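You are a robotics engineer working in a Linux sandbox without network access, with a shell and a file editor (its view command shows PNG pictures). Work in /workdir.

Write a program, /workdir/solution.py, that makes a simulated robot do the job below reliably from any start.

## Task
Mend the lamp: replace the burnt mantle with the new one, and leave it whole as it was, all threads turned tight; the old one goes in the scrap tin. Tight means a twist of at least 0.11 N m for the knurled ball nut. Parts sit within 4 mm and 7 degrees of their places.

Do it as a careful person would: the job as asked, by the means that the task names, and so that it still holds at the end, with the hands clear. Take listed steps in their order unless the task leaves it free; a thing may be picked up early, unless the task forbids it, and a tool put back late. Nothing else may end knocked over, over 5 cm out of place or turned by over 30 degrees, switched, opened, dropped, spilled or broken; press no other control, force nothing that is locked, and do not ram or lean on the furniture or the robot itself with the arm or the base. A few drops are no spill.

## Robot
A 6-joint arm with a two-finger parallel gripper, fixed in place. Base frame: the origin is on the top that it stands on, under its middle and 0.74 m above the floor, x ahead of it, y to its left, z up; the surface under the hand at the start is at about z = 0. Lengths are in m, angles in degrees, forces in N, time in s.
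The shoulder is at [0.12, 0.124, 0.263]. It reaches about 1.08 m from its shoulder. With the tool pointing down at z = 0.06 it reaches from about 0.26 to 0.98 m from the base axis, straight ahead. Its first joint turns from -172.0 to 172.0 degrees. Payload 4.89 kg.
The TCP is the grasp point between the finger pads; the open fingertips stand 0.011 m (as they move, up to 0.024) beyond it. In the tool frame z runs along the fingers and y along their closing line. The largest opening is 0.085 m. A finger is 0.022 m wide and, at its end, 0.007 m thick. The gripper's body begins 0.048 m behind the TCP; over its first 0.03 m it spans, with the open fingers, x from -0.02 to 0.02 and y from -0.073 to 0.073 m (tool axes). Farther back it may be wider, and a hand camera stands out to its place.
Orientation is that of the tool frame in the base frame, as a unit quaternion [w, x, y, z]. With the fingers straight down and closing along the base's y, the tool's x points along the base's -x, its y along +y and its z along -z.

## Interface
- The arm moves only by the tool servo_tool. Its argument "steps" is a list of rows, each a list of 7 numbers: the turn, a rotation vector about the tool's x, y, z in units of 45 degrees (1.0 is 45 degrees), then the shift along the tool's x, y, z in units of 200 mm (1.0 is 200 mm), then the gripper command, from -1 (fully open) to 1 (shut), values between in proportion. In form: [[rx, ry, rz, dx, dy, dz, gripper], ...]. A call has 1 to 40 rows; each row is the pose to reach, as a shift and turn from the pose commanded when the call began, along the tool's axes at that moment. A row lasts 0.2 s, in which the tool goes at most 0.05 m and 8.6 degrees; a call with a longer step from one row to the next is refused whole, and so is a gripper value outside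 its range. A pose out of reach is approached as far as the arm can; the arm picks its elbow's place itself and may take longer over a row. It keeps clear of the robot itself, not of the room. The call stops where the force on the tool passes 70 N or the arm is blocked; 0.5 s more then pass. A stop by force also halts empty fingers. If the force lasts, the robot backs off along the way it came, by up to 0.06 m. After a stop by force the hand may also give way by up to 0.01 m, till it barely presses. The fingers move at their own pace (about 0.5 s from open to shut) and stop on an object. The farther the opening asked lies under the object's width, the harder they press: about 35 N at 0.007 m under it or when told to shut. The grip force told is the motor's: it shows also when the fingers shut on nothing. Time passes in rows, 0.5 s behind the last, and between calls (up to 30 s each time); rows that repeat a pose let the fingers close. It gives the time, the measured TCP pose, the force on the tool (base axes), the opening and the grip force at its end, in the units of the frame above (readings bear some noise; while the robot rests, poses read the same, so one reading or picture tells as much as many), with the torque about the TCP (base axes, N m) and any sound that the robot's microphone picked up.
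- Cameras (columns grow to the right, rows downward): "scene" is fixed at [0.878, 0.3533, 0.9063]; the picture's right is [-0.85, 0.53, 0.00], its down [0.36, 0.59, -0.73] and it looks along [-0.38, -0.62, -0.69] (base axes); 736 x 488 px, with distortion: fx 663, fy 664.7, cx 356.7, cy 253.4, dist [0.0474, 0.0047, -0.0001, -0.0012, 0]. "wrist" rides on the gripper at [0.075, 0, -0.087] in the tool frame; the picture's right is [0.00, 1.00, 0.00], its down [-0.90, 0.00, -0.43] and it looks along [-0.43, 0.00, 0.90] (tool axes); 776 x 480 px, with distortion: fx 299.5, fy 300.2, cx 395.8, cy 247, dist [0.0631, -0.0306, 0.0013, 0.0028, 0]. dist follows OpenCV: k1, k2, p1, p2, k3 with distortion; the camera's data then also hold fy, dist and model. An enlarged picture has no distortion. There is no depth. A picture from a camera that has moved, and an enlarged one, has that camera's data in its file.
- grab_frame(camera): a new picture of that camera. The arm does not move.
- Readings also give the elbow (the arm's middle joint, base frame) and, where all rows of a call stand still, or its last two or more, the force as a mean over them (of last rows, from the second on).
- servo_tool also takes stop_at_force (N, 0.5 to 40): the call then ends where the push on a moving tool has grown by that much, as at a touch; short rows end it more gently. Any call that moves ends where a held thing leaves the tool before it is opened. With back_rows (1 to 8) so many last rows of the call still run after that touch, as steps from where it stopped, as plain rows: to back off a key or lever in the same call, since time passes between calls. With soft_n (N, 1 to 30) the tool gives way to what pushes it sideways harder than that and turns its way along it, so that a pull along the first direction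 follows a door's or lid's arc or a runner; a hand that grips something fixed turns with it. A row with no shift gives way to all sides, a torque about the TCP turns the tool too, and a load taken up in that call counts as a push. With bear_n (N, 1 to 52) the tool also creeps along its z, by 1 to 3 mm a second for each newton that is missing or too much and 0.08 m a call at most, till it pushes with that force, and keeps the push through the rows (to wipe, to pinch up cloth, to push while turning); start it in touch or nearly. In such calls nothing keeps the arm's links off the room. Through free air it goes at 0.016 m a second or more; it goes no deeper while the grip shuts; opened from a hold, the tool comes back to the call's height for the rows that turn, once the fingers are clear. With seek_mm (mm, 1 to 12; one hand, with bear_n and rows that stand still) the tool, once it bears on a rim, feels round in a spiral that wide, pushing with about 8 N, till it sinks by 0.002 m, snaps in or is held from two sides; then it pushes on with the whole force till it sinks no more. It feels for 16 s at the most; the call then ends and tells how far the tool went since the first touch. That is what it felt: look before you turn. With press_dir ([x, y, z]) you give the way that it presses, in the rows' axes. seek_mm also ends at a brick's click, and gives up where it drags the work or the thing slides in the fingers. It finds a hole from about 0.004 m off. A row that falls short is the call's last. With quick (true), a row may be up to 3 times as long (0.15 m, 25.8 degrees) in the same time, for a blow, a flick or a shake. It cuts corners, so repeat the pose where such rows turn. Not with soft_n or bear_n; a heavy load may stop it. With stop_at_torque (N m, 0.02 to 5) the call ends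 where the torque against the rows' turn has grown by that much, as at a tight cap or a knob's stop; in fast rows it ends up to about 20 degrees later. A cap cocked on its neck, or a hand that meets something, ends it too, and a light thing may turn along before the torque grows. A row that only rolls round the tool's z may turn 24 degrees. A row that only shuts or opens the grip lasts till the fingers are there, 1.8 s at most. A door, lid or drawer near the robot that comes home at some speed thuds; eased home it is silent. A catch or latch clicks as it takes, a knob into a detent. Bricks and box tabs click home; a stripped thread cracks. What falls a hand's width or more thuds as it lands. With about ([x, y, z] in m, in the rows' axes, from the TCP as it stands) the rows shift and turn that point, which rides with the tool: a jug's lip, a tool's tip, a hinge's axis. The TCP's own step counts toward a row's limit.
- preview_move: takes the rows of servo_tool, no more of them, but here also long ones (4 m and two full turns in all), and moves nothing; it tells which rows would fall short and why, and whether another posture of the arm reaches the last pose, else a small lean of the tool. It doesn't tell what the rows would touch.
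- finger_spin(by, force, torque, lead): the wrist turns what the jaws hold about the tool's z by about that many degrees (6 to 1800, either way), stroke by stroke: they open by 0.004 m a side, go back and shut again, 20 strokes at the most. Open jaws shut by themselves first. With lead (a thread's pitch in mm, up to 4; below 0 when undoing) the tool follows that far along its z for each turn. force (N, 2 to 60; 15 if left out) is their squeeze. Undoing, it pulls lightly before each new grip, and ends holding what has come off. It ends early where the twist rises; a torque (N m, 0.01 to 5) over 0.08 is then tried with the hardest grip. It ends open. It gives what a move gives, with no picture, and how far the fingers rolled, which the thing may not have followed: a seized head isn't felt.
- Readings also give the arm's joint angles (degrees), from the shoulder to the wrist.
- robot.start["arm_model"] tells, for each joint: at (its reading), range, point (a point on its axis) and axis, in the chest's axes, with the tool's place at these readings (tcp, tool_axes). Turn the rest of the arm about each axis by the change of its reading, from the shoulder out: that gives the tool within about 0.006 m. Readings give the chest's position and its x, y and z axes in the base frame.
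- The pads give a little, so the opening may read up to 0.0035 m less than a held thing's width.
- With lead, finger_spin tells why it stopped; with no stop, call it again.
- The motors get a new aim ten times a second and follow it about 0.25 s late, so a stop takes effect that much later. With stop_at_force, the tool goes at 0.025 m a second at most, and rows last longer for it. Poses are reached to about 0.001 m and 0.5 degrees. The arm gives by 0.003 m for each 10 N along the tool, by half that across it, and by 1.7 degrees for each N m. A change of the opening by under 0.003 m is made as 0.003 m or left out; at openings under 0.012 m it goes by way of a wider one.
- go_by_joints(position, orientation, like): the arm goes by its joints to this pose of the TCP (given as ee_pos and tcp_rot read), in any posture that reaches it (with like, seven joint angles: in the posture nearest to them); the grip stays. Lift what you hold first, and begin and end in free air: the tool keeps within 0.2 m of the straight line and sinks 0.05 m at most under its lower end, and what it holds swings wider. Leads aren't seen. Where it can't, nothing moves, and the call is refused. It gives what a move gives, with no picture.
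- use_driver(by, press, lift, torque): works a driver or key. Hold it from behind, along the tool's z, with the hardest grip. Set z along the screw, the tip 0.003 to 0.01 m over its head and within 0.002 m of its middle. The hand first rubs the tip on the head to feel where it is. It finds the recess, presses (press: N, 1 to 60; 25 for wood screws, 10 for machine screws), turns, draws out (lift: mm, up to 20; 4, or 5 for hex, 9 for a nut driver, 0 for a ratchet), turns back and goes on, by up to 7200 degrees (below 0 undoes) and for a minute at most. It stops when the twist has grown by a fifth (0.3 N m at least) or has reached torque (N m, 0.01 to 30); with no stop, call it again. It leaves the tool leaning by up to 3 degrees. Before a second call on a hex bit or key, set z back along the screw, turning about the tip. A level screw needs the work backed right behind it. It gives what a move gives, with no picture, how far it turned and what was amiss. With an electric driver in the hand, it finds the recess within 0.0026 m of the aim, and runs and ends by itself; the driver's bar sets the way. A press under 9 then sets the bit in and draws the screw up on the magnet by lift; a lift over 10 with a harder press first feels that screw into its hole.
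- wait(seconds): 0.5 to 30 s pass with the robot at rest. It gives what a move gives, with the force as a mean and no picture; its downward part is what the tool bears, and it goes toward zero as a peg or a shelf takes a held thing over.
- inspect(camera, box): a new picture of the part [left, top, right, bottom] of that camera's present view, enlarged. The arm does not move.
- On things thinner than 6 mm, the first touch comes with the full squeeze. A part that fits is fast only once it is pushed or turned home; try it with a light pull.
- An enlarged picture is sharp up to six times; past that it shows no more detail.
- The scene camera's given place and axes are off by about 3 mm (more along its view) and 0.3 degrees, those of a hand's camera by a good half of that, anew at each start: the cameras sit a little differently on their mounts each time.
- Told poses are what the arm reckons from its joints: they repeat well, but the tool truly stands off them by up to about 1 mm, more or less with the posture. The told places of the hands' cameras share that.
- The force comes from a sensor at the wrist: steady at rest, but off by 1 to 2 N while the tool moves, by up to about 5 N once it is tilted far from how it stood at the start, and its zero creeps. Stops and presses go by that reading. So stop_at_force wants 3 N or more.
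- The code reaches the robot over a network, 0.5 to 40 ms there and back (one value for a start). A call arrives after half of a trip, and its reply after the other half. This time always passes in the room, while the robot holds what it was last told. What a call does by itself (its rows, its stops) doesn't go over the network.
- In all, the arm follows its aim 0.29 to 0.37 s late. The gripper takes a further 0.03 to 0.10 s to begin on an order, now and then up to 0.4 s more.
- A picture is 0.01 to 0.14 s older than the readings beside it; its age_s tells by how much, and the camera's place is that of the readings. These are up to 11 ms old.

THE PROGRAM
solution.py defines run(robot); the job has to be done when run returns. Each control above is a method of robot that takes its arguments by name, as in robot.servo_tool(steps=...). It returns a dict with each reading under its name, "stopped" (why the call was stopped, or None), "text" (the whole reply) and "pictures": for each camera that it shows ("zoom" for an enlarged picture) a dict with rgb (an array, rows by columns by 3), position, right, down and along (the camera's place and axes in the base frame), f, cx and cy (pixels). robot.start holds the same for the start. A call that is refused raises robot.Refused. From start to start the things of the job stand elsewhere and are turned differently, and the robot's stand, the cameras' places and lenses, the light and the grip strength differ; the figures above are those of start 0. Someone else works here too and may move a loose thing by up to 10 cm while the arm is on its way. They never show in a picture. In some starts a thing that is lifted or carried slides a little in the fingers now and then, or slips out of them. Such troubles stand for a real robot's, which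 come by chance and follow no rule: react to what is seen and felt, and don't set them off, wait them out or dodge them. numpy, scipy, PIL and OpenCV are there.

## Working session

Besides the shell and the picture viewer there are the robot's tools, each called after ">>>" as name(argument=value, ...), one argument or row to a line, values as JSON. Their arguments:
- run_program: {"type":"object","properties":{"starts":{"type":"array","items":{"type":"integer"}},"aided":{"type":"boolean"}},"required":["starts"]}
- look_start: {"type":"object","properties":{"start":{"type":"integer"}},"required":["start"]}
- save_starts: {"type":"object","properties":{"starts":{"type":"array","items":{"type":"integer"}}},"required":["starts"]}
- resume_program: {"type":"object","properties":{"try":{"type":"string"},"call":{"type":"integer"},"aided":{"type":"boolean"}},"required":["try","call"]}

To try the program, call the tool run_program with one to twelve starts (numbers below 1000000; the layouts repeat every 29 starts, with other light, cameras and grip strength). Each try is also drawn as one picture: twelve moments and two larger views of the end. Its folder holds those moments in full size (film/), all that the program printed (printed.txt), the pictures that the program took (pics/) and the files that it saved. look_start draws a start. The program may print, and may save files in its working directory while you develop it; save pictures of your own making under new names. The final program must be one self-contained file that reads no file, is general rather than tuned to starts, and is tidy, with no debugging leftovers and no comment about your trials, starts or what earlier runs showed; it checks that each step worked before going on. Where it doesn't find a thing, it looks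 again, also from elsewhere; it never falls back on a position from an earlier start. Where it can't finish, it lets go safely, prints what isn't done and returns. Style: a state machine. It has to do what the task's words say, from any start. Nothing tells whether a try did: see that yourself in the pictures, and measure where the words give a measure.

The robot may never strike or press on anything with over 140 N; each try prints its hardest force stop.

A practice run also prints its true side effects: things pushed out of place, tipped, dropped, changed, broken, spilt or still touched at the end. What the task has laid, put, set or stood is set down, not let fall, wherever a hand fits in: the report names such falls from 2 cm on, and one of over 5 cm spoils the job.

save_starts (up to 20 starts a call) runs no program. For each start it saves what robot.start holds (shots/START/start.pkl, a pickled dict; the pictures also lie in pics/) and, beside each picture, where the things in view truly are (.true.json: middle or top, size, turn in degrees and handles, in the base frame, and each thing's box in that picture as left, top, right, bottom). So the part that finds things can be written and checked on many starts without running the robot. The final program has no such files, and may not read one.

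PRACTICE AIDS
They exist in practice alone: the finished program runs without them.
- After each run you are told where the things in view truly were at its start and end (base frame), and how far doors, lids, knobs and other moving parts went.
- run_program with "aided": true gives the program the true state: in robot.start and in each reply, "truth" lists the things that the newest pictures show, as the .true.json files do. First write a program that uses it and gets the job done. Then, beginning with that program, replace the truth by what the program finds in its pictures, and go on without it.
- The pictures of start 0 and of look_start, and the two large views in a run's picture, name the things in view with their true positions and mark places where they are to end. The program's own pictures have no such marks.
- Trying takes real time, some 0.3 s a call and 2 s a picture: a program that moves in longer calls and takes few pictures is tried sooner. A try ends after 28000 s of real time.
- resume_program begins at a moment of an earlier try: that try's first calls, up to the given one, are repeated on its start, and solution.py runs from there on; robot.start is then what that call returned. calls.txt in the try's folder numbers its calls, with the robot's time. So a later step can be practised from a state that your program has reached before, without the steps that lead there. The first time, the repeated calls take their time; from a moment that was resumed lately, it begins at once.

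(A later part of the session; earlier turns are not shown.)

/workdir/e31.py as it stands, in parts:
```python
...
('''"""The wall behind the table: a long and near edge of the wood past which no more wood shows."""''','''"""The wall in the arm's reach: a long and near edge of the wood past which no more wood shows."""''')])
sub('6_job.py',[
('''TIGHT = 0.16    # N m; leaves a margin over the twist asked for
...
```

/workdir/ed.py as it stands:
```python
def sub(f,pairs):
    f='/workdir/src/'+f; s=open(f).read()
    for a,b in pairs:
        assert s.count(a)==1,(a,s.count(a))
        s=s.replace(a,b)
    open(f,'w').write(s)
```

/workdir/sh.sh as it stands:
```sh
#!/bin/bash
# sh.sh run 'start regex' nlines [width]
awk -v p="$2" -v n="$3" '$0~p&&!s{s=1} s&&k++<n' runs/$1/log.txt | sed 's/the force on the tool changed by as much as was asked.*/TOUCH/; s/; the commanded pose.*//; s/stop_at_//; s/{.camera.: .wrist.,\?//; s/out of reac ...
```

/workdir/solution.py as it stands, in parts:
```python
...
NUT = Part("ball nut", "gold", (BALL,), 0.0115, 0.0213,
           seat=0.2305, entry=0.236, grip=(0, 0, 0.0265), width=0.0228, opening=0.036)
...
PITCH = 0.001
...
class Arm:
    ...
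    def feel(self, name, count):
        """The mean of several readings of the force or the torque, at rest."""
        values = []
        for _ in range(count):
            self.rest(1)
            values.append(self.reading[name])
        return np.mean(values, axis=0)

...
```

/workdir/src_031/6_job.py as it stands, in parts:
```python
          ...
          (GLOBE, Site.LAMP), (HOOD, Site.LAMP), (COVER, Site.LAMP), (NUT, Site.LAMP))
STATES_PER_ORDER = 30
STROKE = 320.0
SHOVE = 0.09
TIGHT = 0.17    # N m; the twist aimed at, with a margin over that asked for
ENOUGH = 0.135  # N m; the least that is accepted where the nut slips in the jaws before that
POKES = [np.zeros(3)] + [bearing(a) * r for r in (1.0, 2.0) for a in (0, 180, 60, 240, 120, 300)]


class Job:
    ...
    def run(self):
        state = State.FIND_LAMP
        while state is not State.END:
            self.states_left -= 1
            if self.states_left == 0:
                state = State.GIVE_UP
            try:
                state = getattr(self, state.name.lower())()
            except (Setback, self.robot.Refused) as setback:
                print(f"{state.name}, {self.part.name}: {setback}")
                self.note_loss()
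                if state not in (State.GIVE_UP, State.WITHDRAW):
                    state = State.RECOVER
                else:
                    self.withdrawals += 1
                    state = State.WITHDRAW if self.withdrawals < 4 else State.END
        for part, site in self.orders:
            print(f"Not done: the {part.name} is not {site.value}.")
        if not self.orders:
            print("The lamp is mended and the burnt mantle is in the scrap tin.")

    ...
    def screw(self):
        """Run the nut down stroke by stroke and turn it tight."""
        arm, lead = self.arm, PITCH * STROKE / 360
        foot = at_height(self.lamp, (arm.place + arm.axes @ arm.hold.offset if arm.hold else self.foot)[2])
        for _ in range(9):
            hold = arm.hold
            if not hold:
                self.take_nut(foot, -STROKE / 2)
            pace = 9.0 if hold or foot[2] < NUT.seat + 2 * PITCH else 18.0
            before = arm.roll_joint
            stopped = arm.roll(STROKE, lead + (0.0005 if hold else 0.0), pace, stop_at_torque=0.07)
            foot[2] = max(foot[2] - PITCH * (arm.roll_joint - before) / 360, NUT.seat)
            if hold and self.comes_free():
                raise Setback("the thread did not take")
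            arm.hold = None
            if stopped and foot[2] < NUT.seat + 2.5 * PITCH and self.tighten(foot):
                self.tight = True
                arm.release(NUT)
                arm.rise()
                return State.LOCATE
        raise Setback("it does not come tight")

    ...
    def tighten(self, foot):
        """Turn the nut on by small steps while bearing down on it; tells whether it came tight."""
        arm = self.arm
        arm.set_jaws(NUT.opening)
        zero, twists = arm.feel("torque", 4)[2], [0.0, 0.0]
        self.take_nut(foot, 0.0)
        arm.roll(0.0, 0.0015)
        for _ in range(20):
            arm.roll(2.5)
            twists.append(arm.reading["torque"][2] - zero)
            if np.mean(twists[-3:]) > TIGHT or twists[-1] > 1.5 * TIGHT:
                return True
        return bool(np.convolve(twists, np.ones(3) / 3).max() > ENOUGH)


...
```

View /tmp/m.png

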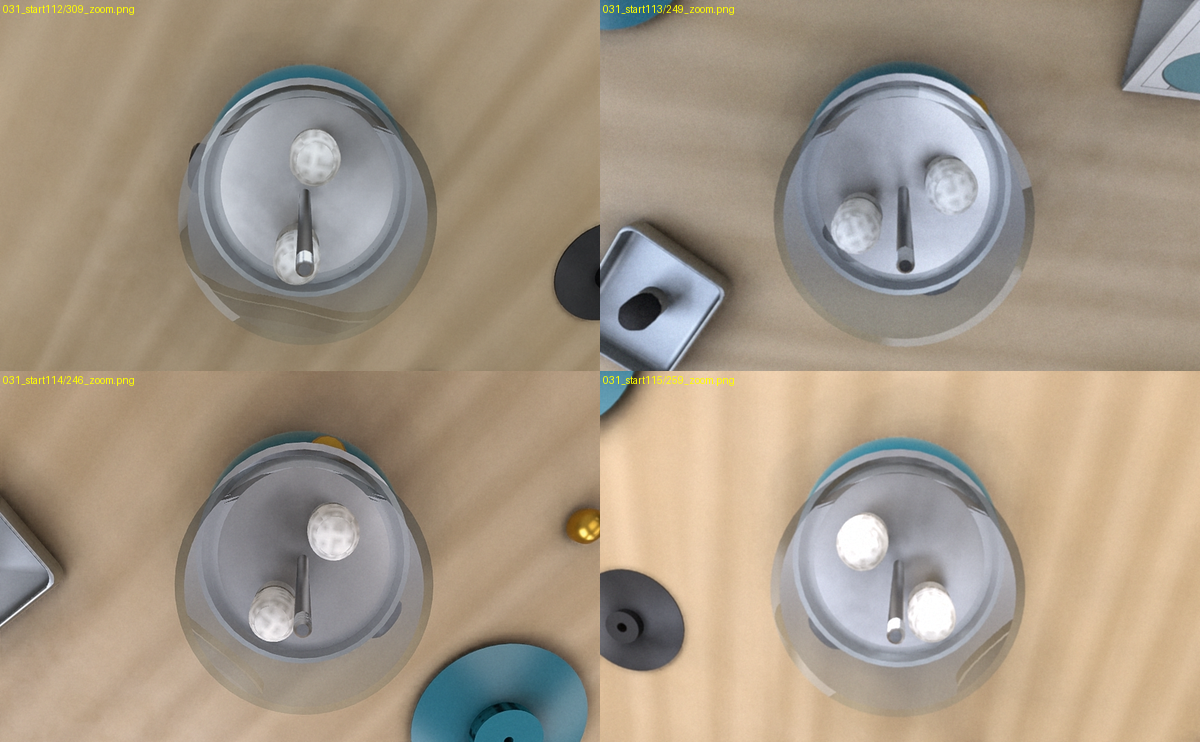

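```bash
cd /workdir && for s in 112 118 120; do echo "--- $s"; awk '/^!!/{k=NR} {L[NR]=$0} /^!!/{print L[NR-1]; print} k&&NR>k&&NR<k+110&&/^==|recognise|hold |ways|parking/{print}' runs/031_start$s/log.txt | cut -c1-190 | head -24; done; grep -h " hold globe" runs/031_start112/log.txt | cut -c1-150
```

```text
--- 112
 stance globe -148 turned 147.95168352750017 room 0.070
!!  Setback('it has slid too far in the fingers')
== recover globe call 227 t 442.6 wall 706
== park globe call 227 t 442.6 wall 706
 parking globe [497.1, -422.4, 0.0] -28 room 0.070
== locate globe call 237 t 470.1 wall 858
 recognise globe guess [497.1, -422.4, 0.0] -> [492.5, -421.8, 0.0] None None
== pick globe call 244 t 478.9 wall 878
== seat globe call 251 t 497.2 wall 908
 hold globe True off nominal [-0.1, 0.7, -0.2] lean [-0.2, 0.9] centre [306.0, -131.6, 339.5] None
== locate globe call 265 t 522.7 wall 961
== next_order globe call 268 t 525.5 wall 967
== locate hood call 268 t 525.5 wall 967
 recognise hood guess [797.1, 37.6, 0.0] -> [796.9, 37.4, 0.0] None None
== pick hood call 273 t 538.0 wall 982
== seat hood call 281 t 551.1 wall 997
 hold hood True off nominal [0.3, 0.5, -0.2] lean [0.2, -0.4] centre [452.4, -26.3, 311.5] None
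--- 118
   #52 t 108.6 n 3  [608.1, -267.8, 321.3] j6 -159.8 F [0.0, 0.0, -0.4] Tz -0.01 w 0.0 15.6 stopped in row 3: the held thing left the tool; the commanded pose is now the measured one
!!  Setback('it left the fingers')
== recover ball nut call 52 t 108.6 wall 199
== locate ball nut call 53 t 109.8 wall 200
== unscrew ball nut call 59 t 114.6 wall 217
== park ball nut call 84 t 174.0 wall 303
 parking ball nut [488.2, -107.8, 0.0] 61 room 0.070
== locate ball nut call 94 t 200.5 wall 332
 recognise ball nut guess [488.2, -107.8, 0.0] -> [487.4, -106.5, 0.0] None None
 recognise ball nut guess [487.4, -106.5, 0.0] -> [488.3, -107.6, 0.0] None None
== next_order ball nut call 103 t 218.2 wall 360
== locate rain cover call 103 t 218.2 wall 360
== pick rain cover call 107 t 225.0 wall 365
== park rain cover call 115 t 237.6 wall 375
 parking rain cover [628.2, -27.8, 0.0] 62 room 0.068
   #296 t 596.6 n 11  [627.6, -27.7, 211.8] j6 -78.1 F [-0.4, -0.3, -0.3] Tz -0.02 w 0.0 14.5 heard: thud stopped in row 7: the held thing left the tool; the commanded pose is now the measur
!!  Setback('it left the fingers')
== recover rain cover call 296 t 596.6 wall 953
== locate rain cover call 298 t 599.6 wall 955
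 recognise rain cover guess [627.7, -30.8, 0.0] -> [628.7, -27.3, 0.0] None None
 recognise rain cover guess [628.7, -27.3, 0.0] -> [629.8, -28.9, 0.0] None None
== pick rain cover call 310 t 620.6 wall 979
== seat rain cover call 317 t 632.4 wall 991
 hold rain cover True off nominal [-0.9, -0.0, -0.2] lean [-0.0, -0.0] centre [641.0, -205.6, 303.7] None
--- 120
   #74 t 158.7 n 19 {'stop_at_force': 6} [477.4, -11.5, 160.6] j6 -138.2 F [0.3, 0.1, -0.2] Tz 0.0 w 0.0 18.0 heard: thud stopped in row 12: the held thing left the tool; the commanded pose 
!!  Setback('it left the fingers')
== recover rain cover call 74 t 158.7 wall 338
== locate rain cover call 76 t 162.0 wall 342
 recognise rain cover guess [479.3, -13.5, 0.0] -> [477.0, -10.6, 0.0] None None
 recognise rain cover guess [477.0, -10.6, 0.0] -> [477.9, -11.0, 0.0] None None
== next_order rain cover call 88 t 185.2 wall 378
== locate hood call 88 t 185.2 wall 378
== pick hood call 92 t 192.4 wall 387
== park hood call 100 t 208.4 wall 406
 parking hood [436.9, -171.4, 0.0] 118 room 0.070
== next_order hood call 109 t 234.1 wall 453
== locate globe call 109 t 234.1 wall 453
== pick globe call 112 t 238.1 wall 458
== park globe call 120 t 254.1 wall 471
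 parking globe [516.9, -451.4, 0.0] 26 room 0.066
== next_order globe call 130 t 280.9 wall 495
== locate burnt mantle call 130 t 280.9 wall 495
 hold globe True off nominal [-6.5, 1.0, -1.8] lean [3.6, 0.3] centre [309.2, -130.2, 338.8] None
 hold globe True off nominal [-11.9, 1.8, -2.8] lean [6.8, -0.1] centre [309.7, -129.6, 339.6] None
 hold globe True off nominal [-0.1, 0.7, -0.2] lean [-0.2, 0.9] centre [306.0, -131.6, 339.5] None
```

```bash
cd /workdir && ./sh.sh 031_start112 '== seat globe' 36 170; python - <<'E'
import re,glob
for r in sorted(glob.glob('/workdir/runs/029_start*')+glob.glob('/workdir/runs/031_start*')):
    L=open(r+'/log.txt').read().split('\n'); st=''; out=[]
    for l in L:
        if l.startswith('=='): st=' '.join(l.split()[1:3])
        if l.startswith(' lamp False'): out.append(st)
    if out: print(r[-12:],out)
E
```

```text
== seat globe call 193 t 401.1 wall 622
 stance globe -148 turned 147.95168352750017 room 0.070
   #195 t 404.4 n 13  [328.0, -173.7, 388.4] j6 57.0 F [-0.5, -1.0, -1.2] Tz 0.11 w 0.0048 21.1
   #196 t 405.4 n 2  [327.0, -175.4, 387.7] j6 56.6 F [-0.4, 0.2, -1.1] Tz 0.03 w 0.0048 21.5
  #197 inspect  'box': [0, 17, 698, 449]} wall 630
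  match globe [(0.6, 0.75), (0.39, 0.75), (0.86, 0.75), (0.87, 0.75), (0.45, 0.75), (0.86, 0.75), (0.84, 0.75), (0.45, 0.75), (0.5, 0.75)]
 hold globe True off nominal [-6.5, 1.0, -1.8] lean [3.6, 0.3] centre [309.2, -130.2, 338.8] None
  match lamp [(0.34, 0.25)]
  match lamp [(0.38, 0.12), (0.39, 0.12), (0.31, 0.12), (0.39, 0.12), (0.26, 0.25), (0.41, 0.12), (0.33, 0.25), (0.35, 0.38)]
  match lamp [(0.49, 1.0)]
  match lamp [(0.62, 1.0), (0.61, 1.0), (0.51, 1.0), (0.57, 1.0), (0.65, 1.0), (0.61, 1.0), (0.77, 1.0), (0.62, 1.0)]
 lamp True [557.9, -22.0, 0.0] None
 stance globe -148 turned 147.95168352750017 room 0.070
   #199 t 408.2 n 9  [577.8, -65.4, 388.8] j6 115.0 F [-1.2, -1.6, -1.3] Tz 0.1 w 0.0048 20.7
   #200 t 416.0 n 13 {'force': 6} [579.1, -65.5, 214.5] j6 115.8 F [-0.8, -0.3, -0.4] Tz 0.05 w 0.0048 20.7
   #201 t 417.0 n 2  [577.7, -65.7, 214.2] j6 115.0 F [0.2, -0.6, -0.5] Tz 0.11 w 0.0048 20.7
   #202 t 418.0 n 2  [579.4, -65.5, 208.2] j6 115.8 F [-0.7, 0.0, -1.0] Tz 0.04 w 0.0048 20.5
   #203 t 418.8 n 1  [579.4, -65.5, 208.4] j6 115.8 F [-0.8, 0.1, -0.9] Tz 0.02 w 0.0048 20.7
   #204 t 419.6 n 1  [579.4, -65.5, 208.3] j6 115.8 F [-0.8, 0.2, -0.9] Tz 0.02 w 0.0048 20.3
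   #205 t 421.9 n 15 {'force': 4} [578.7, -65.9, 199.8] j6 115.7 F [-2.0, -0.5, 0.6] Tz 0.05 w 0.0048 20.7 stopped in row 9: TOUCH
   #206 t 422.7 n 1  [578.7, -65.9, 199.8] j6 115.7 F [-1.9, -0.5, 0.3] Tz 0.05 w 0.0048 20.4
   #207 t 423.5 n 1  [578.7, -65.9, 199.8] j6 115.7 F [-2.1, -0.5, 0.4] Tz 0.05 w 0.0048 21.1
   #208 t 424.5 n 2  [578.8, -65.9, 200.2] j6 115.8 F [-1.3, -1.1, -0.8] Tz 0.08 w 0.0048 20.8
   #209 t 425.7 n 9 {'force': 4} [578.4, -65.9, 199.6] j6 115.6 F [-1.1, -0.9, 0.3] Tz 0.08 w 0.0048 20.3 stopped in row 3: TOUCH
   #210 t 426.5 n 1  [578.4, -65.9, 199.6] j6 115.6 F [-1.0, -0.9, 0.5] Tz 0.08 w 0.0048 20.4
   #211 t 427.3 n 1  [578.4, -65.9, 199.6] j6 115.6 F [-0.9, -0.7, 0.3] Tz 0.08 w 0.0048 21.1
   #212 t 428.3 n 2  [577.6, -66.3, 200.4] j6 115.5 F [-0.4, -1.0, -1.7] Tz 0.1 w 0.0048 21.5
   #213 t 429.4 n 9 {'force': 4} [577.7, -66.3, 199.5] j6 115.5 F [-0.4, -0.2, -0.7] Tz 0.08 w 0.0048 20.2 stopped in row 3: TOUCH
   #214 t 430.2 n 1  [577.7, -66.4, 199.4] j6 115.5 F [-0.6, -0.2, -0.4] Tz 0.06 w 0.0048 20.4
   #215 t 431.0 n 1  [577.7, -66.4, 199.5] j6 115.5 F [-0.7, -0.3, -0.3] Tz 0.06 w 0.0048 21.2
   #216 t 432.0 n 2  [577.8, -66.3, 200.0] j6 115.5 F [-0.6, 0.2, -1.6] Tz 0.01 w 0.0048 20.6
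   #217 t 433.2 n 9 {'force': 4} [577.4, -66.2, 198.9] j6 115.4 F [-1.1, -0.8, -0.3] Tz 0.09 w 0.0048 21.0 stopped in row 3: TOUCH
   #218 t 434.0 n 1  [577.4, -66.2, 198.9] j6 115.4 F [-1.1, -0.8, -0.7] Tz 0.1 w 0.0048 20.5
   #219 t 434.8 n 1  [577.4, -66.2, 198.9] j6 115.4 F [-1.1, -0.9, -0.4] Tz 0.11 w 0.0048 20.8
   #220 t 435.8 n 2  [578.4, -67.1, 199.5] j6 115.4 F [-1.8, -0.1, -1.2] Tz 0.05 w 0.0048 20.5
   #221 t 437.0 n 3  [578.4, -67.0, 208.2] j6 115.5 F [-0.7, -0.6, -1.7] Tz 0.06 w 0.0048 20.0
031_start115 ['seat globe', 'seat globe']
031_start116 ['seat globe', 'seat globe']
```

>>> run_program(
  starts=[122,123,124,125,126,127,128,129,130,131,132,133],
)

```text
start 122: the program ran to its end; ended at 726 s after 370 calls; force stops 0; side effects: none; picture: runs/032_start122/film.png
truly, at the start (base frame, m): camp lamp base middle [0.675, -0.445, 0.118], turned 163.0 degrees; white mantle middle [0.698, -0.452, 0.139], turned 163.0 degrees; new mantle middle [0.534, -0.288, 0.023], turned -76.0 degrees; glass globe middle [0.675, -0.445, 0.143], turned 163.0 degrees; lamp hood middle [0.675, -0.445, 0.198], turned 163.0 degrees; rain cover middle [0.675, -0.445, 0.222], turned 163.0 degrees; knurled ball nut middle [0.675, -0.445, 0.242], turned 163.0 degrees; burnt mantle middle [0.652, -0.437, 0.139], turned 163.0 degrees; mantle scrap top [0.842, -0.271, 0.004], turned -172.0 degrees
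truly, at the end (base frame, m): camp lamp base middle [0.675, -0.445, 0.118], turned 163.0 degrees; white mantle middle [0.698, -0.452, 0.139], turned 163.0 degrees; new mantle middle [0.652, -0.438, 0.139], turned 46.0 degrees; glass globe middle [0.676, -0.445, 0.143], turned 162.0 degrees; lamp hood middle [0.676, -0.444, 0.198], turned 172.0 degrees; rain cover middle [0.676, -0.445, 0.222], turned 171.0 degrees; knurled ball nut middle [0.675, -0.445, 0.242], turned 34.0 degrees; burnt mantle middle [0.845, -0.273, 0.027], turned 148.0 degrees; mantle scrap top [0.842, -0.271, 0.004], turned -172.0 degrees
The ball nut is set aside.
The rain cover is set aside.
The hood is set aside.
The globe is set aside.
The burnt mantle is put in the scrap tin.
The new mantle is fitted to the lamp.
The globe is fitted to the lamp.
The hood is fitted to the lamp.
The rain cover is fitted to the lamp.
The ball nut is fitted to the lamp.
The lamp is mended and the burnt mantle is in the scrap tin.

start 123: the program ran to its end; ended at 665 s after 343 calls; force stops 0; side effects: none; picture: runs/032_start123/film.png
truly, at the start (base frame, m): camp lamp base middle [0.557, -0.31, 0.118], turned 164.0 degrees; new mantle middle [0.383, -0.36, 0.023], turned -51.0 degrees; glass globe middle [0.557, -0.31, 0.143], turned 164.0 degrees; lamp hood middle [0.557, -0.31, 0.198], turned 164.0 degrees; rain cover middle [0.557, -0.31, 0.222], turned 164.0 degrees; knurled ball nut middle [0.557, -0.31, 0.242], turned 164.0 degrees; burnt mantle middle [0.533, -0.304, 0.139], turned 164.0 degrees; mantle scrap top [0.793, -0.179, 0.004], turned -148.0 degrees
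truly, at the end (base frame, m): camp lamp base middle [0.557, -0.31, 0.118], turned 164.0 degrees; new mantle middle [0.535, -0.303, 0.139], turned 38.0 degrees; glass globe middle [0.558, -0.31, 0.143], turned 166.0 degrees; lamp hood middle [0.557, -0.31, 0.198], turned 163.0 degrees; rain cover middle [0.557, -0.309, 0.222], turned 163.0 degrees; knurled ball nut middle [0.557, -0.31, 0.242], turned -43.0 degrees; burnt mantle middle [0.793, -0.182, 0.027], turned 90.0 degrees; mantle scrap top [0.793, -0.179, 0.004], turned -148.0 degrees
The ball nut is set aside.
The rain cover is set aside.
The hood is set aside.
The globe is set aside.
The burnt mantle is put in the scrap tin.
The new mantle is fitted to the lamp.
The globe is fitted to the lamp.
The hood is fitted to the lamp.
The rain cover is fitted to the lamp.
The ball nut is fitted to the lamp.
The lamp is mended and the burnt mantle is in the scrap tin.

start 124: the program ran to its end; ended at 683 s after 341 calls; force stops 0; side effects: none; picture: runs/032_start124/film.png
truly, at the start (base frame, m): camp lamp base middle [0.662, -0.435, 0.118], turned -175.0 degrees; white mantle middle [0.686, -0.433, 0.139], turned -175.0 degrees; new mantle middle [0.47, -0.093, 0.023], turned 101.0 degrees; glass globe middle [0.662, -0.435, 0.143], turned -175.0 degrees; lamp hood middle [0.662, -0.435, 0.198], turned -175.0 degrees; rain cover middle [0.662, -0.435, 0.222], turned -175.0 degrees; knurled ball nut middle [0.662, -0.435, 0.242], turned -175.0 degrees; burnt mantle middle [0.638, -0.437, 0.139], turned -175.0 degrees; mantle scrap top [0.82, -0.353, 0.004], turned 153.0 degrees; camp lamp leaflet middle [0.227, -0.553, 0.133], turned 172.0 degrees
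truly, at the end (base frame, m): camp lamp base middle [0.663, -0.435, 0.118], turned -175.0 degrees; white mantle middle [0.687, -0.433, 0.139], turned -175.0 degrees; glass globe middle [0.663, -0.433, 0.143], turned -175.0 degrees; lamp hood middle [0.663, -0.434, 0.198], turned -175.0 degrees; rain cover middle [0.663, -0.434, 0.222], turned -175.0 degrees; knurled ball nut middle [0.663, -0.435, 0.242], turned 56.0 degrees; burnt mantle middle [0.817, -0.356, 0.027], turned 50.0 degrees; mantle scrap top [0.82, -0.353, 0.004], turned 153.0 degrees; scrap tin middle [0.82, -0.353, 0.011], turned 153.0 degrees
The ball nut is set aside.
The rain cover is set aside.
The hood is set aside.
The globe is set aside.
The burnt mantle is put in the scrap tin.
The new mantle is fitted to the lamp.
The globe is fitted to the lamp.
The hood is fitted to the lamp.
The rain cover is fitted to the lamp.
The ball nut is fitted to the lamp.
The lamp is mended and the burnt mantle is in the scrap tin.

start 125: the program ran to its end; ended at 682 s after 342 calls; force stops 0; side effects: none; picture: runs/032_start125/film.png
truly, at the start (base frame, m): camp lamp base middle [0.587, -0.336, 0.118], turned -100.0 degrees; white mantle middle [0.591, -0.312, 0.139], turned -100.0 degrees; new mantle middle [0.388, -0.319, 0.023], turned -20.0 degrees; glass globe middle [0.587, -0.336, 0.143], turned -100.0 degrees; lamp hood middle [0.587, -0.336, 0.198], turned -100.0 degrees; rain cover middle [0.587, -0.336, 0.222], turned -100.0 degrees; knurled ball nut middle [0.587, -0.336, 0.242], turned -100.0 degrees; burnt mantle middle [0.583, -0.359, 0.139], turned -100.0 degrees; mantle scrap top [0.823, -0.222, 0.004], turned 151.0 degrees
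truly, at the end (base frame, m): camp lamp base middle [0.587, -0.336, 0.118], turned -101.0 degrees; white mantle middle [0.592, -0.312, 0.139], turned -101.0 degrees; new mantle middle [0.583, -0.36, 0.139], turned -20.0 degrees; glass globe middle [0.587, -0.336, 0.143], turned -103.0 degrees; lamp hood middle [0.587, -0.336, 0.198], turned -96.0 degrees; rain cover middle [0.588, -0.336, 0.222], turned -100.0 degrees; knurled ball nut middle [0.587, -0.336, 0.242], turned 129.0 degrees; burnt mantle middle [0.821, -0.222, 0.027], turned -5.0 degrees; mantle scrap top [0.823, -0.222, 0.004], turned 151.0 degrees
The ball nut is set aside.
The rain cover is set aside.
The hood is set aside.
The globe is set aside.
The burnt mantle is put in the scrap tin.
The new mantle is fitted to the lamp.
The globe is fitted to the lamp.
The hood is fitted to the lamp.
The rain cover is fitted to the lamp.
The ball nut is fitted to the lamp.
The lamp is mended and the burnt mantle is in the scrap tin.

start 126: the program ran to its end; ended at 686 s after 347 calls; force stops 0; side effects: none; picture: runs/032_start126/film.png
truly, at the start (base frame, m): camp lamp base middle [0.611, -0.265, 0.118], turned 163.0 degrees; white mantle middle [0.634, -0.272, 0.139], turned 163.0 degrees; new mantle middle [0.363, -0.381, 0.023], turned -3.0 degrees; glass globe middle [0.611, -0.265, 0.143], turned 163.0 degrees; lamp hood middle [0.611, -0.265, 0.198], turned 163.0 degrees; rain cover middle [0.611, -0.265, 0.222], turned 163.0 degrees; knurled ball nut middle [0.611, -0.265, 0.242], turned 163.0 degrees; mantle scrap top [0.791, -0.352, 0.004], turned 143.0 degrees
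truly, at the end (base frame, m): camp lamp base middle [0.611, -0.265, 0.118], turned 163.0 degrees; white mantle middle [0.634, -0.272, 0.139], turned 163.0 degrees; glass globe middle [0.611, -0.265, 0.143], turned 160.0 degrees; lamp hood middle [0.612, -0.265, 0.198], turned 166.0 degrees; rain cover middle [0.612, -0.265, 0.222], turned 162.0 degrees; knurled ball nut middle [0.611, -0.265, 0.242], turned 35.0 degrees; burnt mantle middle [0.79, -0.348, 0.027], turned -92.0 degrees; mantle scrap top [0.791, -0.352, 0.004], turned 143.0 degrees; scrap tin middle [0.791, -0.352, 0.011], turned 143.0 degrees
The ball nut is set aside.
The rain cover is set aside.
The hood is set aside.
The globe is set aside.
The burnt mantle is put in the scrap tin.
The new mantle is fitted to the lamp.
The globe is fitted to the lamp.
The hood is fitted to the lamp.
The rain cover is fitted to the lamp.
The ball nut is fitted to the lamp.
The lamp is mended and the burnt mantle is in the scrap tin.

start 127: the program ran to its end; ended at 682 s after 340 calls; force stops 0; side effects: none; picture: runs/032_start127/film.png
truly, at the start (base frame, m): camp lamp base middle [0.56, -0.322, 0.118], turned 116.0 degrees; white mantle middle [0.57, -0.343, 0.139], turned 116.0 degrees; new mantle middle [0.341, -0.15, 0.023], turned 167.0 degrees; glass globe middle [0.56, -0.322, 0.143], turned 116.0 degrees; lamp hood middle [0.56, -0.322, 0.198], turned 116.0 degrees; rain cover middle [0.56, -0.322, 0.222], turned 116.0 degrees; knurled ball nut middle [0.56, -0.322, 0.242], turned 116.0 degrees; burnt mantle middle [0.549, -0.3, 0.139], turned 116.0 degrees; mantle scrap top [0.79, -0.378, 0.004], turned 160.0 degrees; camp lamp leaflet middle [0.148, -0.495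, 0.133], turned -166.0 degrees
truly, at the end (base frame, m): camp lamp base middle [0.561, -0.322, 0.118], turned 115.0 degrees; white mantle middle [0.571, -0.344, 0.139], turned 115.0 degrees; new mantle middle [0.55, -0.301, 0.139], turned 33.0 degrees; glass globe middle [0.561, -0.322, 0.143], turned 115.0 degrees; lamp hood middle [0.561, -0.323, 0.198], turned 115.0 degrees; rain cover middle [0.561, -0.323, 0.222], turned 115.0 degrees; knurled ball nut middle [0.561, -0.322, 0.242], turned -12.0 degrees; burnt mantle middle [0.791, -0.376, 0.027], turned -110.0 degrees; mantle scrap top [0.79, -0.378, 0.004], turned 160.0 degrees; scrap tin middle [0.79, -0.378, 0.011], turned 160.0 degrees
The ball nut is set aside.
The rain cover is set aside.
The hood is set aside.
The globe is set aside.
The burnt mantle is put in the scrap tin.
The new mantle is fitted to the lamp.
The globe is fitted to the lamp.
The hood is fitted to the lamp.
The rain cover is fitted to the lamp.
The ball nut is fitted to the lamp.
The lamp is mended and the burnt mantle is in the scrap tin.

start 128: the program ran to its end; ended at 719 s after 387 calls; force stops 0; side effects: none; picture: runs/032_start128/film.png
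truly, at the start (base frame, m): camp lamp base middle [0.606, -0.188, 0.118], turned -149.0 degrees; white mantle middle [0.626, -0.175, 0.139], turned -149.0 degrees; new mantle middle [0.611, -0.309, 0.023], turned 7.0 degrees; glass globe middle [0.606, -0.188, 0.143], turned -149.0 degrees; lamp hood middle [0.606, -0.188, 0.198], turned -149.0 degrees; rain cover middle [0.606, -0.188, 0.222], turned -149.0 degrees; knurled ball nut middle [0.606, -0.188, 0.242], turned -149.0 degrees; burnt mantle middle [0.585, -0.2, 0.139], turned -149.0 degrees; mantle scrap top [0.796, -0.407, 0.004], turned 161.0 degrees; camp lamp leaflet middle [0.334, -0.522, 0.133], turned 174.0 degrees
truly, at the end (base frame, m): camp lamp base middle [0.606, -0.188, 0.118], turned -149.0 degrees; white mantle middle [0.626, -0.176, 0.139], turned -149.0 degrees; new mantle middle [0.586, -0.201, 0.139], turned 10.0 degrees; glass globe middle [0.606, -0.188, 0.143], turned -150.0 degrees; lamp hood middle [0.606, -0.188, 0.198], turned -148.0 degrees; rain cover middle [0.606, -0.188, 0.222], turned -149.0 degrees; knurled ball nut middle [0.606, -0.188, 0.242], turned 71.0 degrees; burnt mantle middle [0.799, -0.409, 0.027], turned 136.0 degrees; mantle scrap top [0.796, -0.407, 0.004], turned 161.0 degrees
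The ball nut is set aside.
The rain cover is set aside.
The hood is set aside.
The globe is set aside.
The burnt mantle is put in the scrap tin.
PICK, new mantle: the jaws did not close on the new mantle
The new mantle is fitted to the lamp.
The globe is fitted to the lamp.
The hood is fitted to the lamp.
The rain cover is fitted to the lamp.
The ball nut is fitted to the lamp.
The lamp is mended and the burnt mantle is in the scrap tin.

start 129: the program ran to its end; ended at 694 s after 354 calls; force stops 0; side effects: none; picture: runs/032_start129/film.png
truly, at the start (base frame, m): camp lamp base middle [0.633, -0.213, 0.118], turned 139.0 degrees; white mantle middle [0.651, -0.229, 0.139], turned 139.0 degrees; new mantle middle [0.451, -0.322, 0.023], turned -138.0 degrees; glass globe middle [0.633, -0.213, 0.143], turned 139.0 degrees; lamp hood middle [0.633, -0.213, 0.198], turned 139.0 degrees; rain cover middle [0.633, -0.213, 0.222], turned 139.0 degrees; knurled ball nut middle [0.633, -0.213, 0.242], turned 139.0 degrees; burnt mantle middle [0.614, -0.197, 0.139], turned 139.0 degrees; mantle scrap top [0.817, -0.3, 0.004], turned 152.0 degrees
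truly, at the end (base frame, m): camp lamp base middle [0.633, -0.212, 0.118], turned 139.0 degrees; white mantle middle [0.651, -0.228, 0.139], turned 139.0 degrees; new mantle middle [0.615, -0.196, 0.139], turned -66.0 degrees; glass globe middle [0.633, -0.212, 0.143], turned 137.0 degrees; lamp hood middle [0.633, -0.212, 0.198], turned 132.0 degrees; rain cover middle [0.633, -0.212, 0.222], turned 139.0 degrees; knurled ball nut middle [0.633, -0.212, 0.242], turned -4.0 degrees; burnt mantle middle [0.814, -0.3, 0.027], turned 35.0 degrees; mantle scrap top [0.817, -0.3, 0.004], turned 152.0 degrees; scrap tin middle [0.817, -0.3, 0.011], turned 152.0 degrees
The ball nut is set aside.
The rain cover is set aside.
The hood is set aside.
The globe is set aside.
The burnt mantle is put in the scrap tin.
The new mantle is fitted to the lamp.
The globe is fitted to the lamp.
The hood is fitted to the lamp.
The rain cover is fitted to the lamp.
The ball nut is fitted to the lamp.
The lamp is mended and the burnt mantle is in the scrap tin.

start 130: the program ran to its end; ended at 939 s after 449 calls; force stops 0; side effects: none; picture: runs/032_start130/film.png
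truly, at the start (base frame, m): camp lamp base middle [0.567, -0.184, 0.118], turned -73.0 degrees; new mantle middle [0.543, -0.559, 0.023], turned 3.0 degrees; glass globe middle [0.567, -0.184, 0.143], turned -73.0 degrees; lamp hood middle [0.567, -0.184, 0.198], turned -73.0 degrees; rain cover middle [0.567, -0.184, 0.222], turned -73.0 degrees; knurled ball nut middle [0.567, -0.184, 0.242], turned -73.0 degrees; burnt mantle middle [0.574, -0.207, 0.139], turned -73.0 degrees; mantle scrap top [0.418, -0.254, 0.004], turned -51.0 degrees
truly, at the end (base frame, m): camp lamp base middle [0.567, -0.184, 0.118], turned -73.0 degrees; new mantle middle [0.573, -0.207, 0.139], turned 63.0 degrees; glass globe middle [0.566, -0.184, 0.143], turned -76.0 degrees; lamp hood middle [0.567, -0.184, 0.198], turned -72.0 degrees; rain cover middle [0.567, -0.184, 0.222], turned -67.0 degrees; knurled ball nut middle [0.567, -0.184, 0.242], turned -16.0 degrees; burnt mantle middle [0.418, -0.25, 0.027], turned -132.0 degrees; mantle scrap top [0.418, -0.254, 0.004], turned -51.0 degrees; scrap tin middle [0.418, -0.254, 0.011], turned -51.0 degrees
The ball nut is set aside.
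The rain cover is set aside.
The hood is set aside.
The globe is set aside.
The burnt mantle is put in the scrap tin.
The new mantle is fitted to the lamp.
The globe is fitted to the lamp.
The hood is fitted to the lamp.
The rain cover is fitted to the lamp.
PICK, ball nut: it left the fingers
SEAT, ball nut: it has slid too far in the fingers
SEAT, ball nut: it has slid too far in the fingers
PICK, ball nut: it left the fingers
The ball nut is fitted to the lamp.
The lamp is mended and the burnt mantle is in the scrap tin.

start 131: the program ran to its end; ended at 733 s after 353 calls; force stops 0; side effects: none; picture: runs/032_start131/film.png
truly, at the start (base frame, m): camp lamp base middle [0.512, -0.257, 0.118], turned 135.0 degrees; white mantle middle [0.528, -0.274, 0.139], turned 135.0 degrees; new mantle middle [0.299, -0.216, 0.023], turned 150.0 degrees; glass globe middle [0.512, -0.257, 0.143], turned 135.0 degrees; lamp hood middle [0.512, -0.257, 0.198], turned 135.0 degrees; rain cover middle [0.512, -0.257, 0.222], turned 135.0 degrees; knurled ball nut middle [0.512, -0.257, 0.242], turned 135.0 degrees; mantle scrap top [0.704, -0.227, 0.004], turned 144.0 degrees
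truly, at the end (base frame, m): camp lamp base middle [0.512, -0.258, 0.118], turned 135.0 degrees; white mantle middle [0.528, -0.275, 0.139], turned 135.0 degrees; glass globe middle [0.512, -0.258, 0.143], turned 134.0 degrees; lamp hood middle [0.511, -0.258, 0.198], turned 135.0 degrees; rain cover middle [0.511, -0.258, 0.222], turned 139.0 degrees; knurled ball nut middle [0.512, -0.258, 0.242], turned -14.0 degrees; burnt mantle middle [0.698, -0.224, 0.027], turned -10.0 degrees; mantle scrap top [0.704, -0.227, 0.004], turned 144.0 degrees; scrap tin middle [0.704, -0.227, 0.011], turned 144.0 degrees
The ball nut is set aside.
The rain cover is set aside.
The hood is set aside.
The globe is set aside.
The burnt mantle is put in the scrap tin.
The new mantle is fitted to the lamp.
The globe is fitted to the lamp.
The hood is fitted to the lamp.
The rain cover is fitted to the lamp.
The ball nut is fitted to the lamp.
The lamp is mended and the burnt mantle is in the scrap tin.

start 132: the program ran to its end; ended at 687 s after 346 calls; force stops 0; side effects: none; picture: runs/032_start132/film.png
truly, at the start (base frame, m): camp lamp base middle [0.593, -0.232, 0.118], turned -177.0 degrees; white mantle middle [0.617, -0.231, 0.139], turned -177.0 degrees; new mantle middle [0.749, -0.092, 0.023], turned -46.0 degrees; glass globe middle [0.593, -0.232, 0.143], turned -177.0 degrees; lamp hood middle [0.593, -0.232, 0.198], turned -177.0 degrees; rain cover middle [0.593, -0.232, 0.222], turned -177.0 degrees; knurled ball nut middle [0.593, -0.232, 0.242], turned -177.0 degrees; burnt mantle middle [0.569, -0.233, 0.139], turned -177.0 degrees; mantle scrap top [0.811, -0.233, 0.004], turned 152.0 degrees
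truly, at the end (base frame, m): camp lamp base middle [0.594, -0.232, 0.118], turned -177.0 degrees; white mantle middle [0.618, -0.231, 0.139], turned -177.0 degrees; new mantle middle [0.57, -0.233, 0.139], turned 134.0 degrees; glass globe middle [0.594, -0.231, 0.143], turned -180.0 degrees; lamp hood middle [0.594, -0.232, 0.198], turned -178.0 degrees; rain cover middle [0.594, -0.232, 0.222], turned -178.0 degrees; knurled ball nut middle [0.594, -0.232, 0.242], turned 55.0 degrees; burnt mantle middle [0.805, -0.23, 0.027], turned -87.0 degrees; mantle scrap top [0.811, -0.233, 0.004], turned 152.0 degrees; scrap tin middle [0.811, -0.233, 0.011], turned 152.0 degrees
The ball nut is set aside.
The rain cover is set aside.
The hood is set aside.
The globe is set aside.
The burnt mantle is put in the scrap tin.
The new mantle is fitted to the lamp.
The globe is fitted to the lamp.
The hood is fitted to the lamp.
The rain cover is fitted to the lamp.
The ball nut is fitted to the lamp.
The lamp is mended and the burnt mantle is in the scrap tin.

start 133: the program ran to its end; ended at 715 s after 378 calls; force stops 0; side effects: none; picture: runs/032_start133/film.png
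truly, at the start (base frame, m): camp lamp base middle [0.602, -0.307, 0.118], turned 126.0 degrees; white mantle middle [0.616, -0.326, 0.139], turned 126.0 degrees; new mantle middle [0.396, -0.352, 0.023], turned 125.0 degrees; glass globe middle [0.602, -0.307, 0.143], turned 126.0 degrees; lamp hood middle [0.602, -0.307, 0.198], turned 126.0 degrees; rain cover middle [0.602, -0.307, 0.222], turned 126.0 degrees; knurled ball nut middle [0.602, -0.307, 0.242], turned 126.0 degrees; burnt mantle middle [0.587, -0.287, 0.139], turned 126.0 degrees; mantle scrap top [0.863, -0.386, 0.004], turned 150.0 degrees
truly, at the end (base frame, m): camp lamp base middle [0.602, -0.306, 0.118], turned 126.0 degrees; white mantle middle [0.616, -0.325, 0.139], turned 126.0 degrees; new mantle middle [0.587, -0.287, 0.139], turned 156.0 degrees; glass globe middle [0.602, -0.306, 0.143], turned 124.0 degrees; lamp hood middle [0.602, -0.306, 0.198], turned 130.0 degrees; rain cover middle [0.602, -0.306, 0.222], turned 126.0 degrees; knurled ball nut middle [0.602, -0.306, 0.242], turned -6.0 degrees; burnt mantle middle [0.866, -0.386, 0.027], turned -174.0 degrees; mantle scrap top [0.863, -0.386, 0.004], turned 150.0 degrees
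The ball nut is set aside.
The rain cover is set aside.
The hood is set aside.
The globe is set aside.
The burnt mantle is put in the scrap tin.
The new mantle is fitted to the lamp.
The globe is fitted to the lamp.
The hood is fitted to the lamp.
The rain cover is fitted to the lamp.
The ball nut is fitted to the lamp.
The lamp is mended and the burnt mantle is in the scrap tin.
```

```bash
cd /workdir && awk '/== next_order rain cover/{n++} n==2' runs/032_start130/log.txt | grep "^==\|^!!\|recognise\| hold " | cut -c1-150 | sed 's/ wall [0-9]*//; s/ centre.*//' ; cat > tq.py <<'E'
import re,glob,sys,numpy as np
for r in sorted(sum((glob.glob(f'/workdir/runs/{a}_start*') for a in sys.argv[1:]),[])):
    L=open(r+'/log.txt').read()
    if '== screw' not in L: continue
    seg=L.split('== screw')[-1].split('== locate')[0].strip().split('\n')
    k=max(i for i,l in enumerate(seg) if ' n 1 ' not in l and i<len(seg)-3)
    tz=[float(re.findall(r'Tz (\S+)',l)[0]) for l in seg[k+1:] if ' n 1 ' in l]; g=re.findall(r' w \S+ (\S+)',seg[k])[0]
    print(r.split('start')[1],'%.2f/%d/%s'%(np.convolve(tz,np.ones(3)/3).max(),len(tz),g),end='  ')
E
python tq.py 031 032
```

```text
== next_order rain cover call 271 t 560.9
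== locate ball nut call 271 t 560.9
 recognise ball nut guess [527.0, 15.9, 0.0] -> [527.2, 16.5, 0.0] None None
== pick ball nut call 276 t 574.0
!!  Setback('it left the fingers')
== recover ball nut call 284 t 586.0
== locate ball nut call 286 t 589.6
 recognise ball nut guess [524.0, 20.2, 0.0] -> None None None
 recognise ball nut guess [524.0, 20.2, 0.0] -> [527.1, 18.0, 0.0] lean 90 az -64 sup 0.88 None
 recognise ball nut guess [527.1, 18.0, 0.0] -> [524.2, 20.4, 0.0] None None
== pick ball nut call 302 t 620.3
== seat ball nut call 309 t 633.5
 hold ball nut True off nominal [3.6, -0.1, -3.0] lean [-0.1, -0.2]
!!  Setback('it has slid too far in the fingers')
== recover ball nut call 313 t 642.0
== park ball nut call 314 t 643.4
== locate ball nut call 324 t 675.2
 recognise ball nut guess [487.0, -4.1, 0.0] -> [486.9, -0.4, 0.0] None None
== pick ball nut call 332 t 692.2
== seat ball nut call 339 t 706.0
 hold ball nut True off nominal [3.0, 0.1, -3.4] lean [0.9, -0.2]
!!  Setback('it has slid too far in the fingers')
== recover ball nut call 343 t 715.1
== park ball nut call 343 t 715.1
== locate ball nut call 353 t 748.6
 recognise ball nut guess [527.0, 15.9, 0.0] -> [521.2, 17.2, 0.0] None None
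== pick ball nut call 361 t 765.6
!!  Setback('it left the fingers')
== recover ball nut call 368 t 779.7
== locate ball nut call 370 t 783.2
 recognise ball nut guess [520.8, 9.7, 0.0] -> [519.3, 9.7, 0.0] None None
 recognise ball nut guess [519.3, 9.7, 0.0] -> [520.6, 10.2, 0.0] None None
== pick ball nut call 382 t 807.0
== seat ball nut call 389 t 821.0
 hold ball nut True off nominal [-0.5, 0.1, -1.8] lean [0.3, -0.1]
== screw ball nut call 400 t 842.4
== locate ball nut call 445 t 934.4
== next_order ball nut call 448 t 936.6
== withdraw ball nut call 448 t 936.6
101 0.18/7/41.3  108 0.20/6/40.8  112 0.18/8/22.7  113 0.18/5/36.0  114 0.21/4/35.7  115 0.20/4/24.6  116 0.17/7/44.8  117 0.18/8/44.1  118 0.18/19/19.9  119 0.22/12/23.8  120 0.19/18/22.6  121 0.16/8/31.2  122 0.16/5/39.1  123 0.20/7/36.5  124 0.19/9/35.7  125 0.18/8/26.4  126 0.18/4/38.8  127 0.18/8/25.7  128 0.18/18/21.7  129 0.21/9/32.9  130 0.19/8/27.0  131 0.20/7/30.7  132 0.17/7/29.7  133 0.19/16/27.1  
```

```bash
cd /workdir && cat > e32.py <<'E'
from ed import sub
sub('6_job.py',[
('STATES_PER_ORDER = 30','STATES_PER_ORDER = 45'),
('''            except (Setback, self.robot.Refused) as setback:''','''            except (Setback, self.robot.Refused, ValueError, cv2.error) as setback:'''),
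('''            if stopped and foot[2] < NUT.seat + 2.5 * PITCH and self.tighten(foot):
                self.tight = True
''','''            twist = self.tighten(foot) if stopped and foot[2] < NUT.seat + 2.5 * PITCH else 0.0
            if twist > ENOUGH:
                print(f"The ball nut is turned tight with {twist:.2f} N m.")
                self.tight = True
'''),
('''while bearing down on it; tells whether it came tight."""''','''while bearing down on it; gives the twist that it has borne."""'''),
('''        zero, twists = arm.feel("torque", 4)[2], [0.0, 0.0]
''','''        zero, twists, borne = arm.feel("torque", 4)[2], [0.0, 0.0], 0.0
'''),
('''            if np.mean(twists[-3:]) > TIGHT or twists[-1] > 1.5 * TIGHT:
                return True
        return bool(np.convolve(twists, np.ones(3) / 3).max() > ENOUGH)
''','''            borne = max(borne, np.mean(twists[-3:]), twists[-1] - TWIST_NOISE)
            if borne > TIGHT:
                break
        return borne
'''),
('''TIGHT = 0.17    # N m; the twist aimed at, with a margin over that asked for
ENOUGH = 0.135  # N m; the least that is accepted where the nut slips in the jaws before that
''','''TIGHT = 0.17        # N m; the twist aimed at, with a margin over that asked for
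ENOUGH = 0.135      # N m; the least that is accepted where the nut slips in the jaws before that
TWIST_NOISE = 0.07  # N m; the most by which a single reading is off
'''),
])
E
python e32.py && ./mk.sh && awk 'length>110{print FILENAME": "FNR}' solution.py; python -m pyflakes solution.py 2>&1 | head; python -c "import ast;ast.parse(open('solution.py').read())"; grep -n -i "open(\|pickle\|truth\|debug\|trial\|TODO\|practice\|import time" solution.py; grep -n "#" solution.py | grep -v "^.*# --" | cut -c1-150; cp solution.py final_033.py; md5sum solution.py
```

```text
1660 solution.py
python3.13: No module named pyflakes
83:    colour: str         # name of its mask in Colours
84:    outlines: tuple     # profiles whose outlines show from above; heights count from the foot
104:    seat: float         # height of its foot on the lamp
105:    entry: float        # height of its foot where it meets what guides it there
106:    grip: tuple         # place of the TCP from its foot: ahead, to the left, up
107:    width: float        # what the jaws read on it
108:    opening: float      # opening with which the jaws pass it
109:    tilt: float = 0.0   # swing of the hand that keeps it off the lamp's rod
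110:    squeeze: float = 0.0    # opening asked for to hold it
124:    patch: Thing        # what shows from afar, whichever way it lies
125:    outlines: tuple     # the first is its whole profile
126:    waist: float        # how far from its foot the pads take it
127:    leans: tuple = (90,)    # angles from upright at which it comes to rest
128:    underside: tuple = ()   # outlines that show when its foot points up
129:    least: float = 0.6      # support that a match needs
130:    jaws: Part = None       # how it is gripped, if not as when it stands
163:# Pinches on the brims of upturned parts: the opening, and how far in and how high the fingertips go.
283:    place: np.ndarray       # of the thing's foot
285:    support: float          # share of its visible outline that lies on edges
286:    points: np.ndarray      # those outline points, in its own frame
288:    edges: np.ndarray       # the pixels of their edges
583:OVER_ALL = 0.295    # nothing on the table stands higher
586:BERTH = 0.29        # the wrist is cramped nearer to the shoulder than this
587:OWN_STAND = (np.zeros(3), 0.23)     # the robot keeps clear of this by itself
669:        self.balks = 0      # how often the part has met the table too early
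670:        self.misses = 0     # how often it has not gone down to its seat
729:        self.bumps = []     # places and headings at which something was in the hand's way
975:TIGHT = 0.17        # N m; the twist aimed at, with a margin over that asked for
976:ENOUGH = 0.135      # N m; the least that is accepted where the nut slips in the jaws before that
977:TWIST_NOISE = 0.07  # N m; the most by which a single reading is off
991:        self.lamp = None        # foot of the lamp's axis
992:        self.trust = 0.0        # weight of the sightings that gave it; 0 if it is in doubt
993:        self.peg = None         # from there to the burnt mantle's peg
994:        self.places = {}        # feet of the things that are off the lamp
996:        self.homes = {}         # headings at which parts were taken off the lamp
997:        self.foot = None        # of the present part, as last seen
998:        self.lie = None         # its match if it has fallen over
999:        self.slipped = False    # it has left the fingers, and has not been taken up since
1000:        self.upset = False      # something has fallen, so no part is taken to be upright
1199:            arm.roll_to(plain - 90)     # tries the turn while the hand is empty
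b3196c357ad844ed581663091c970c76  solution.py
```

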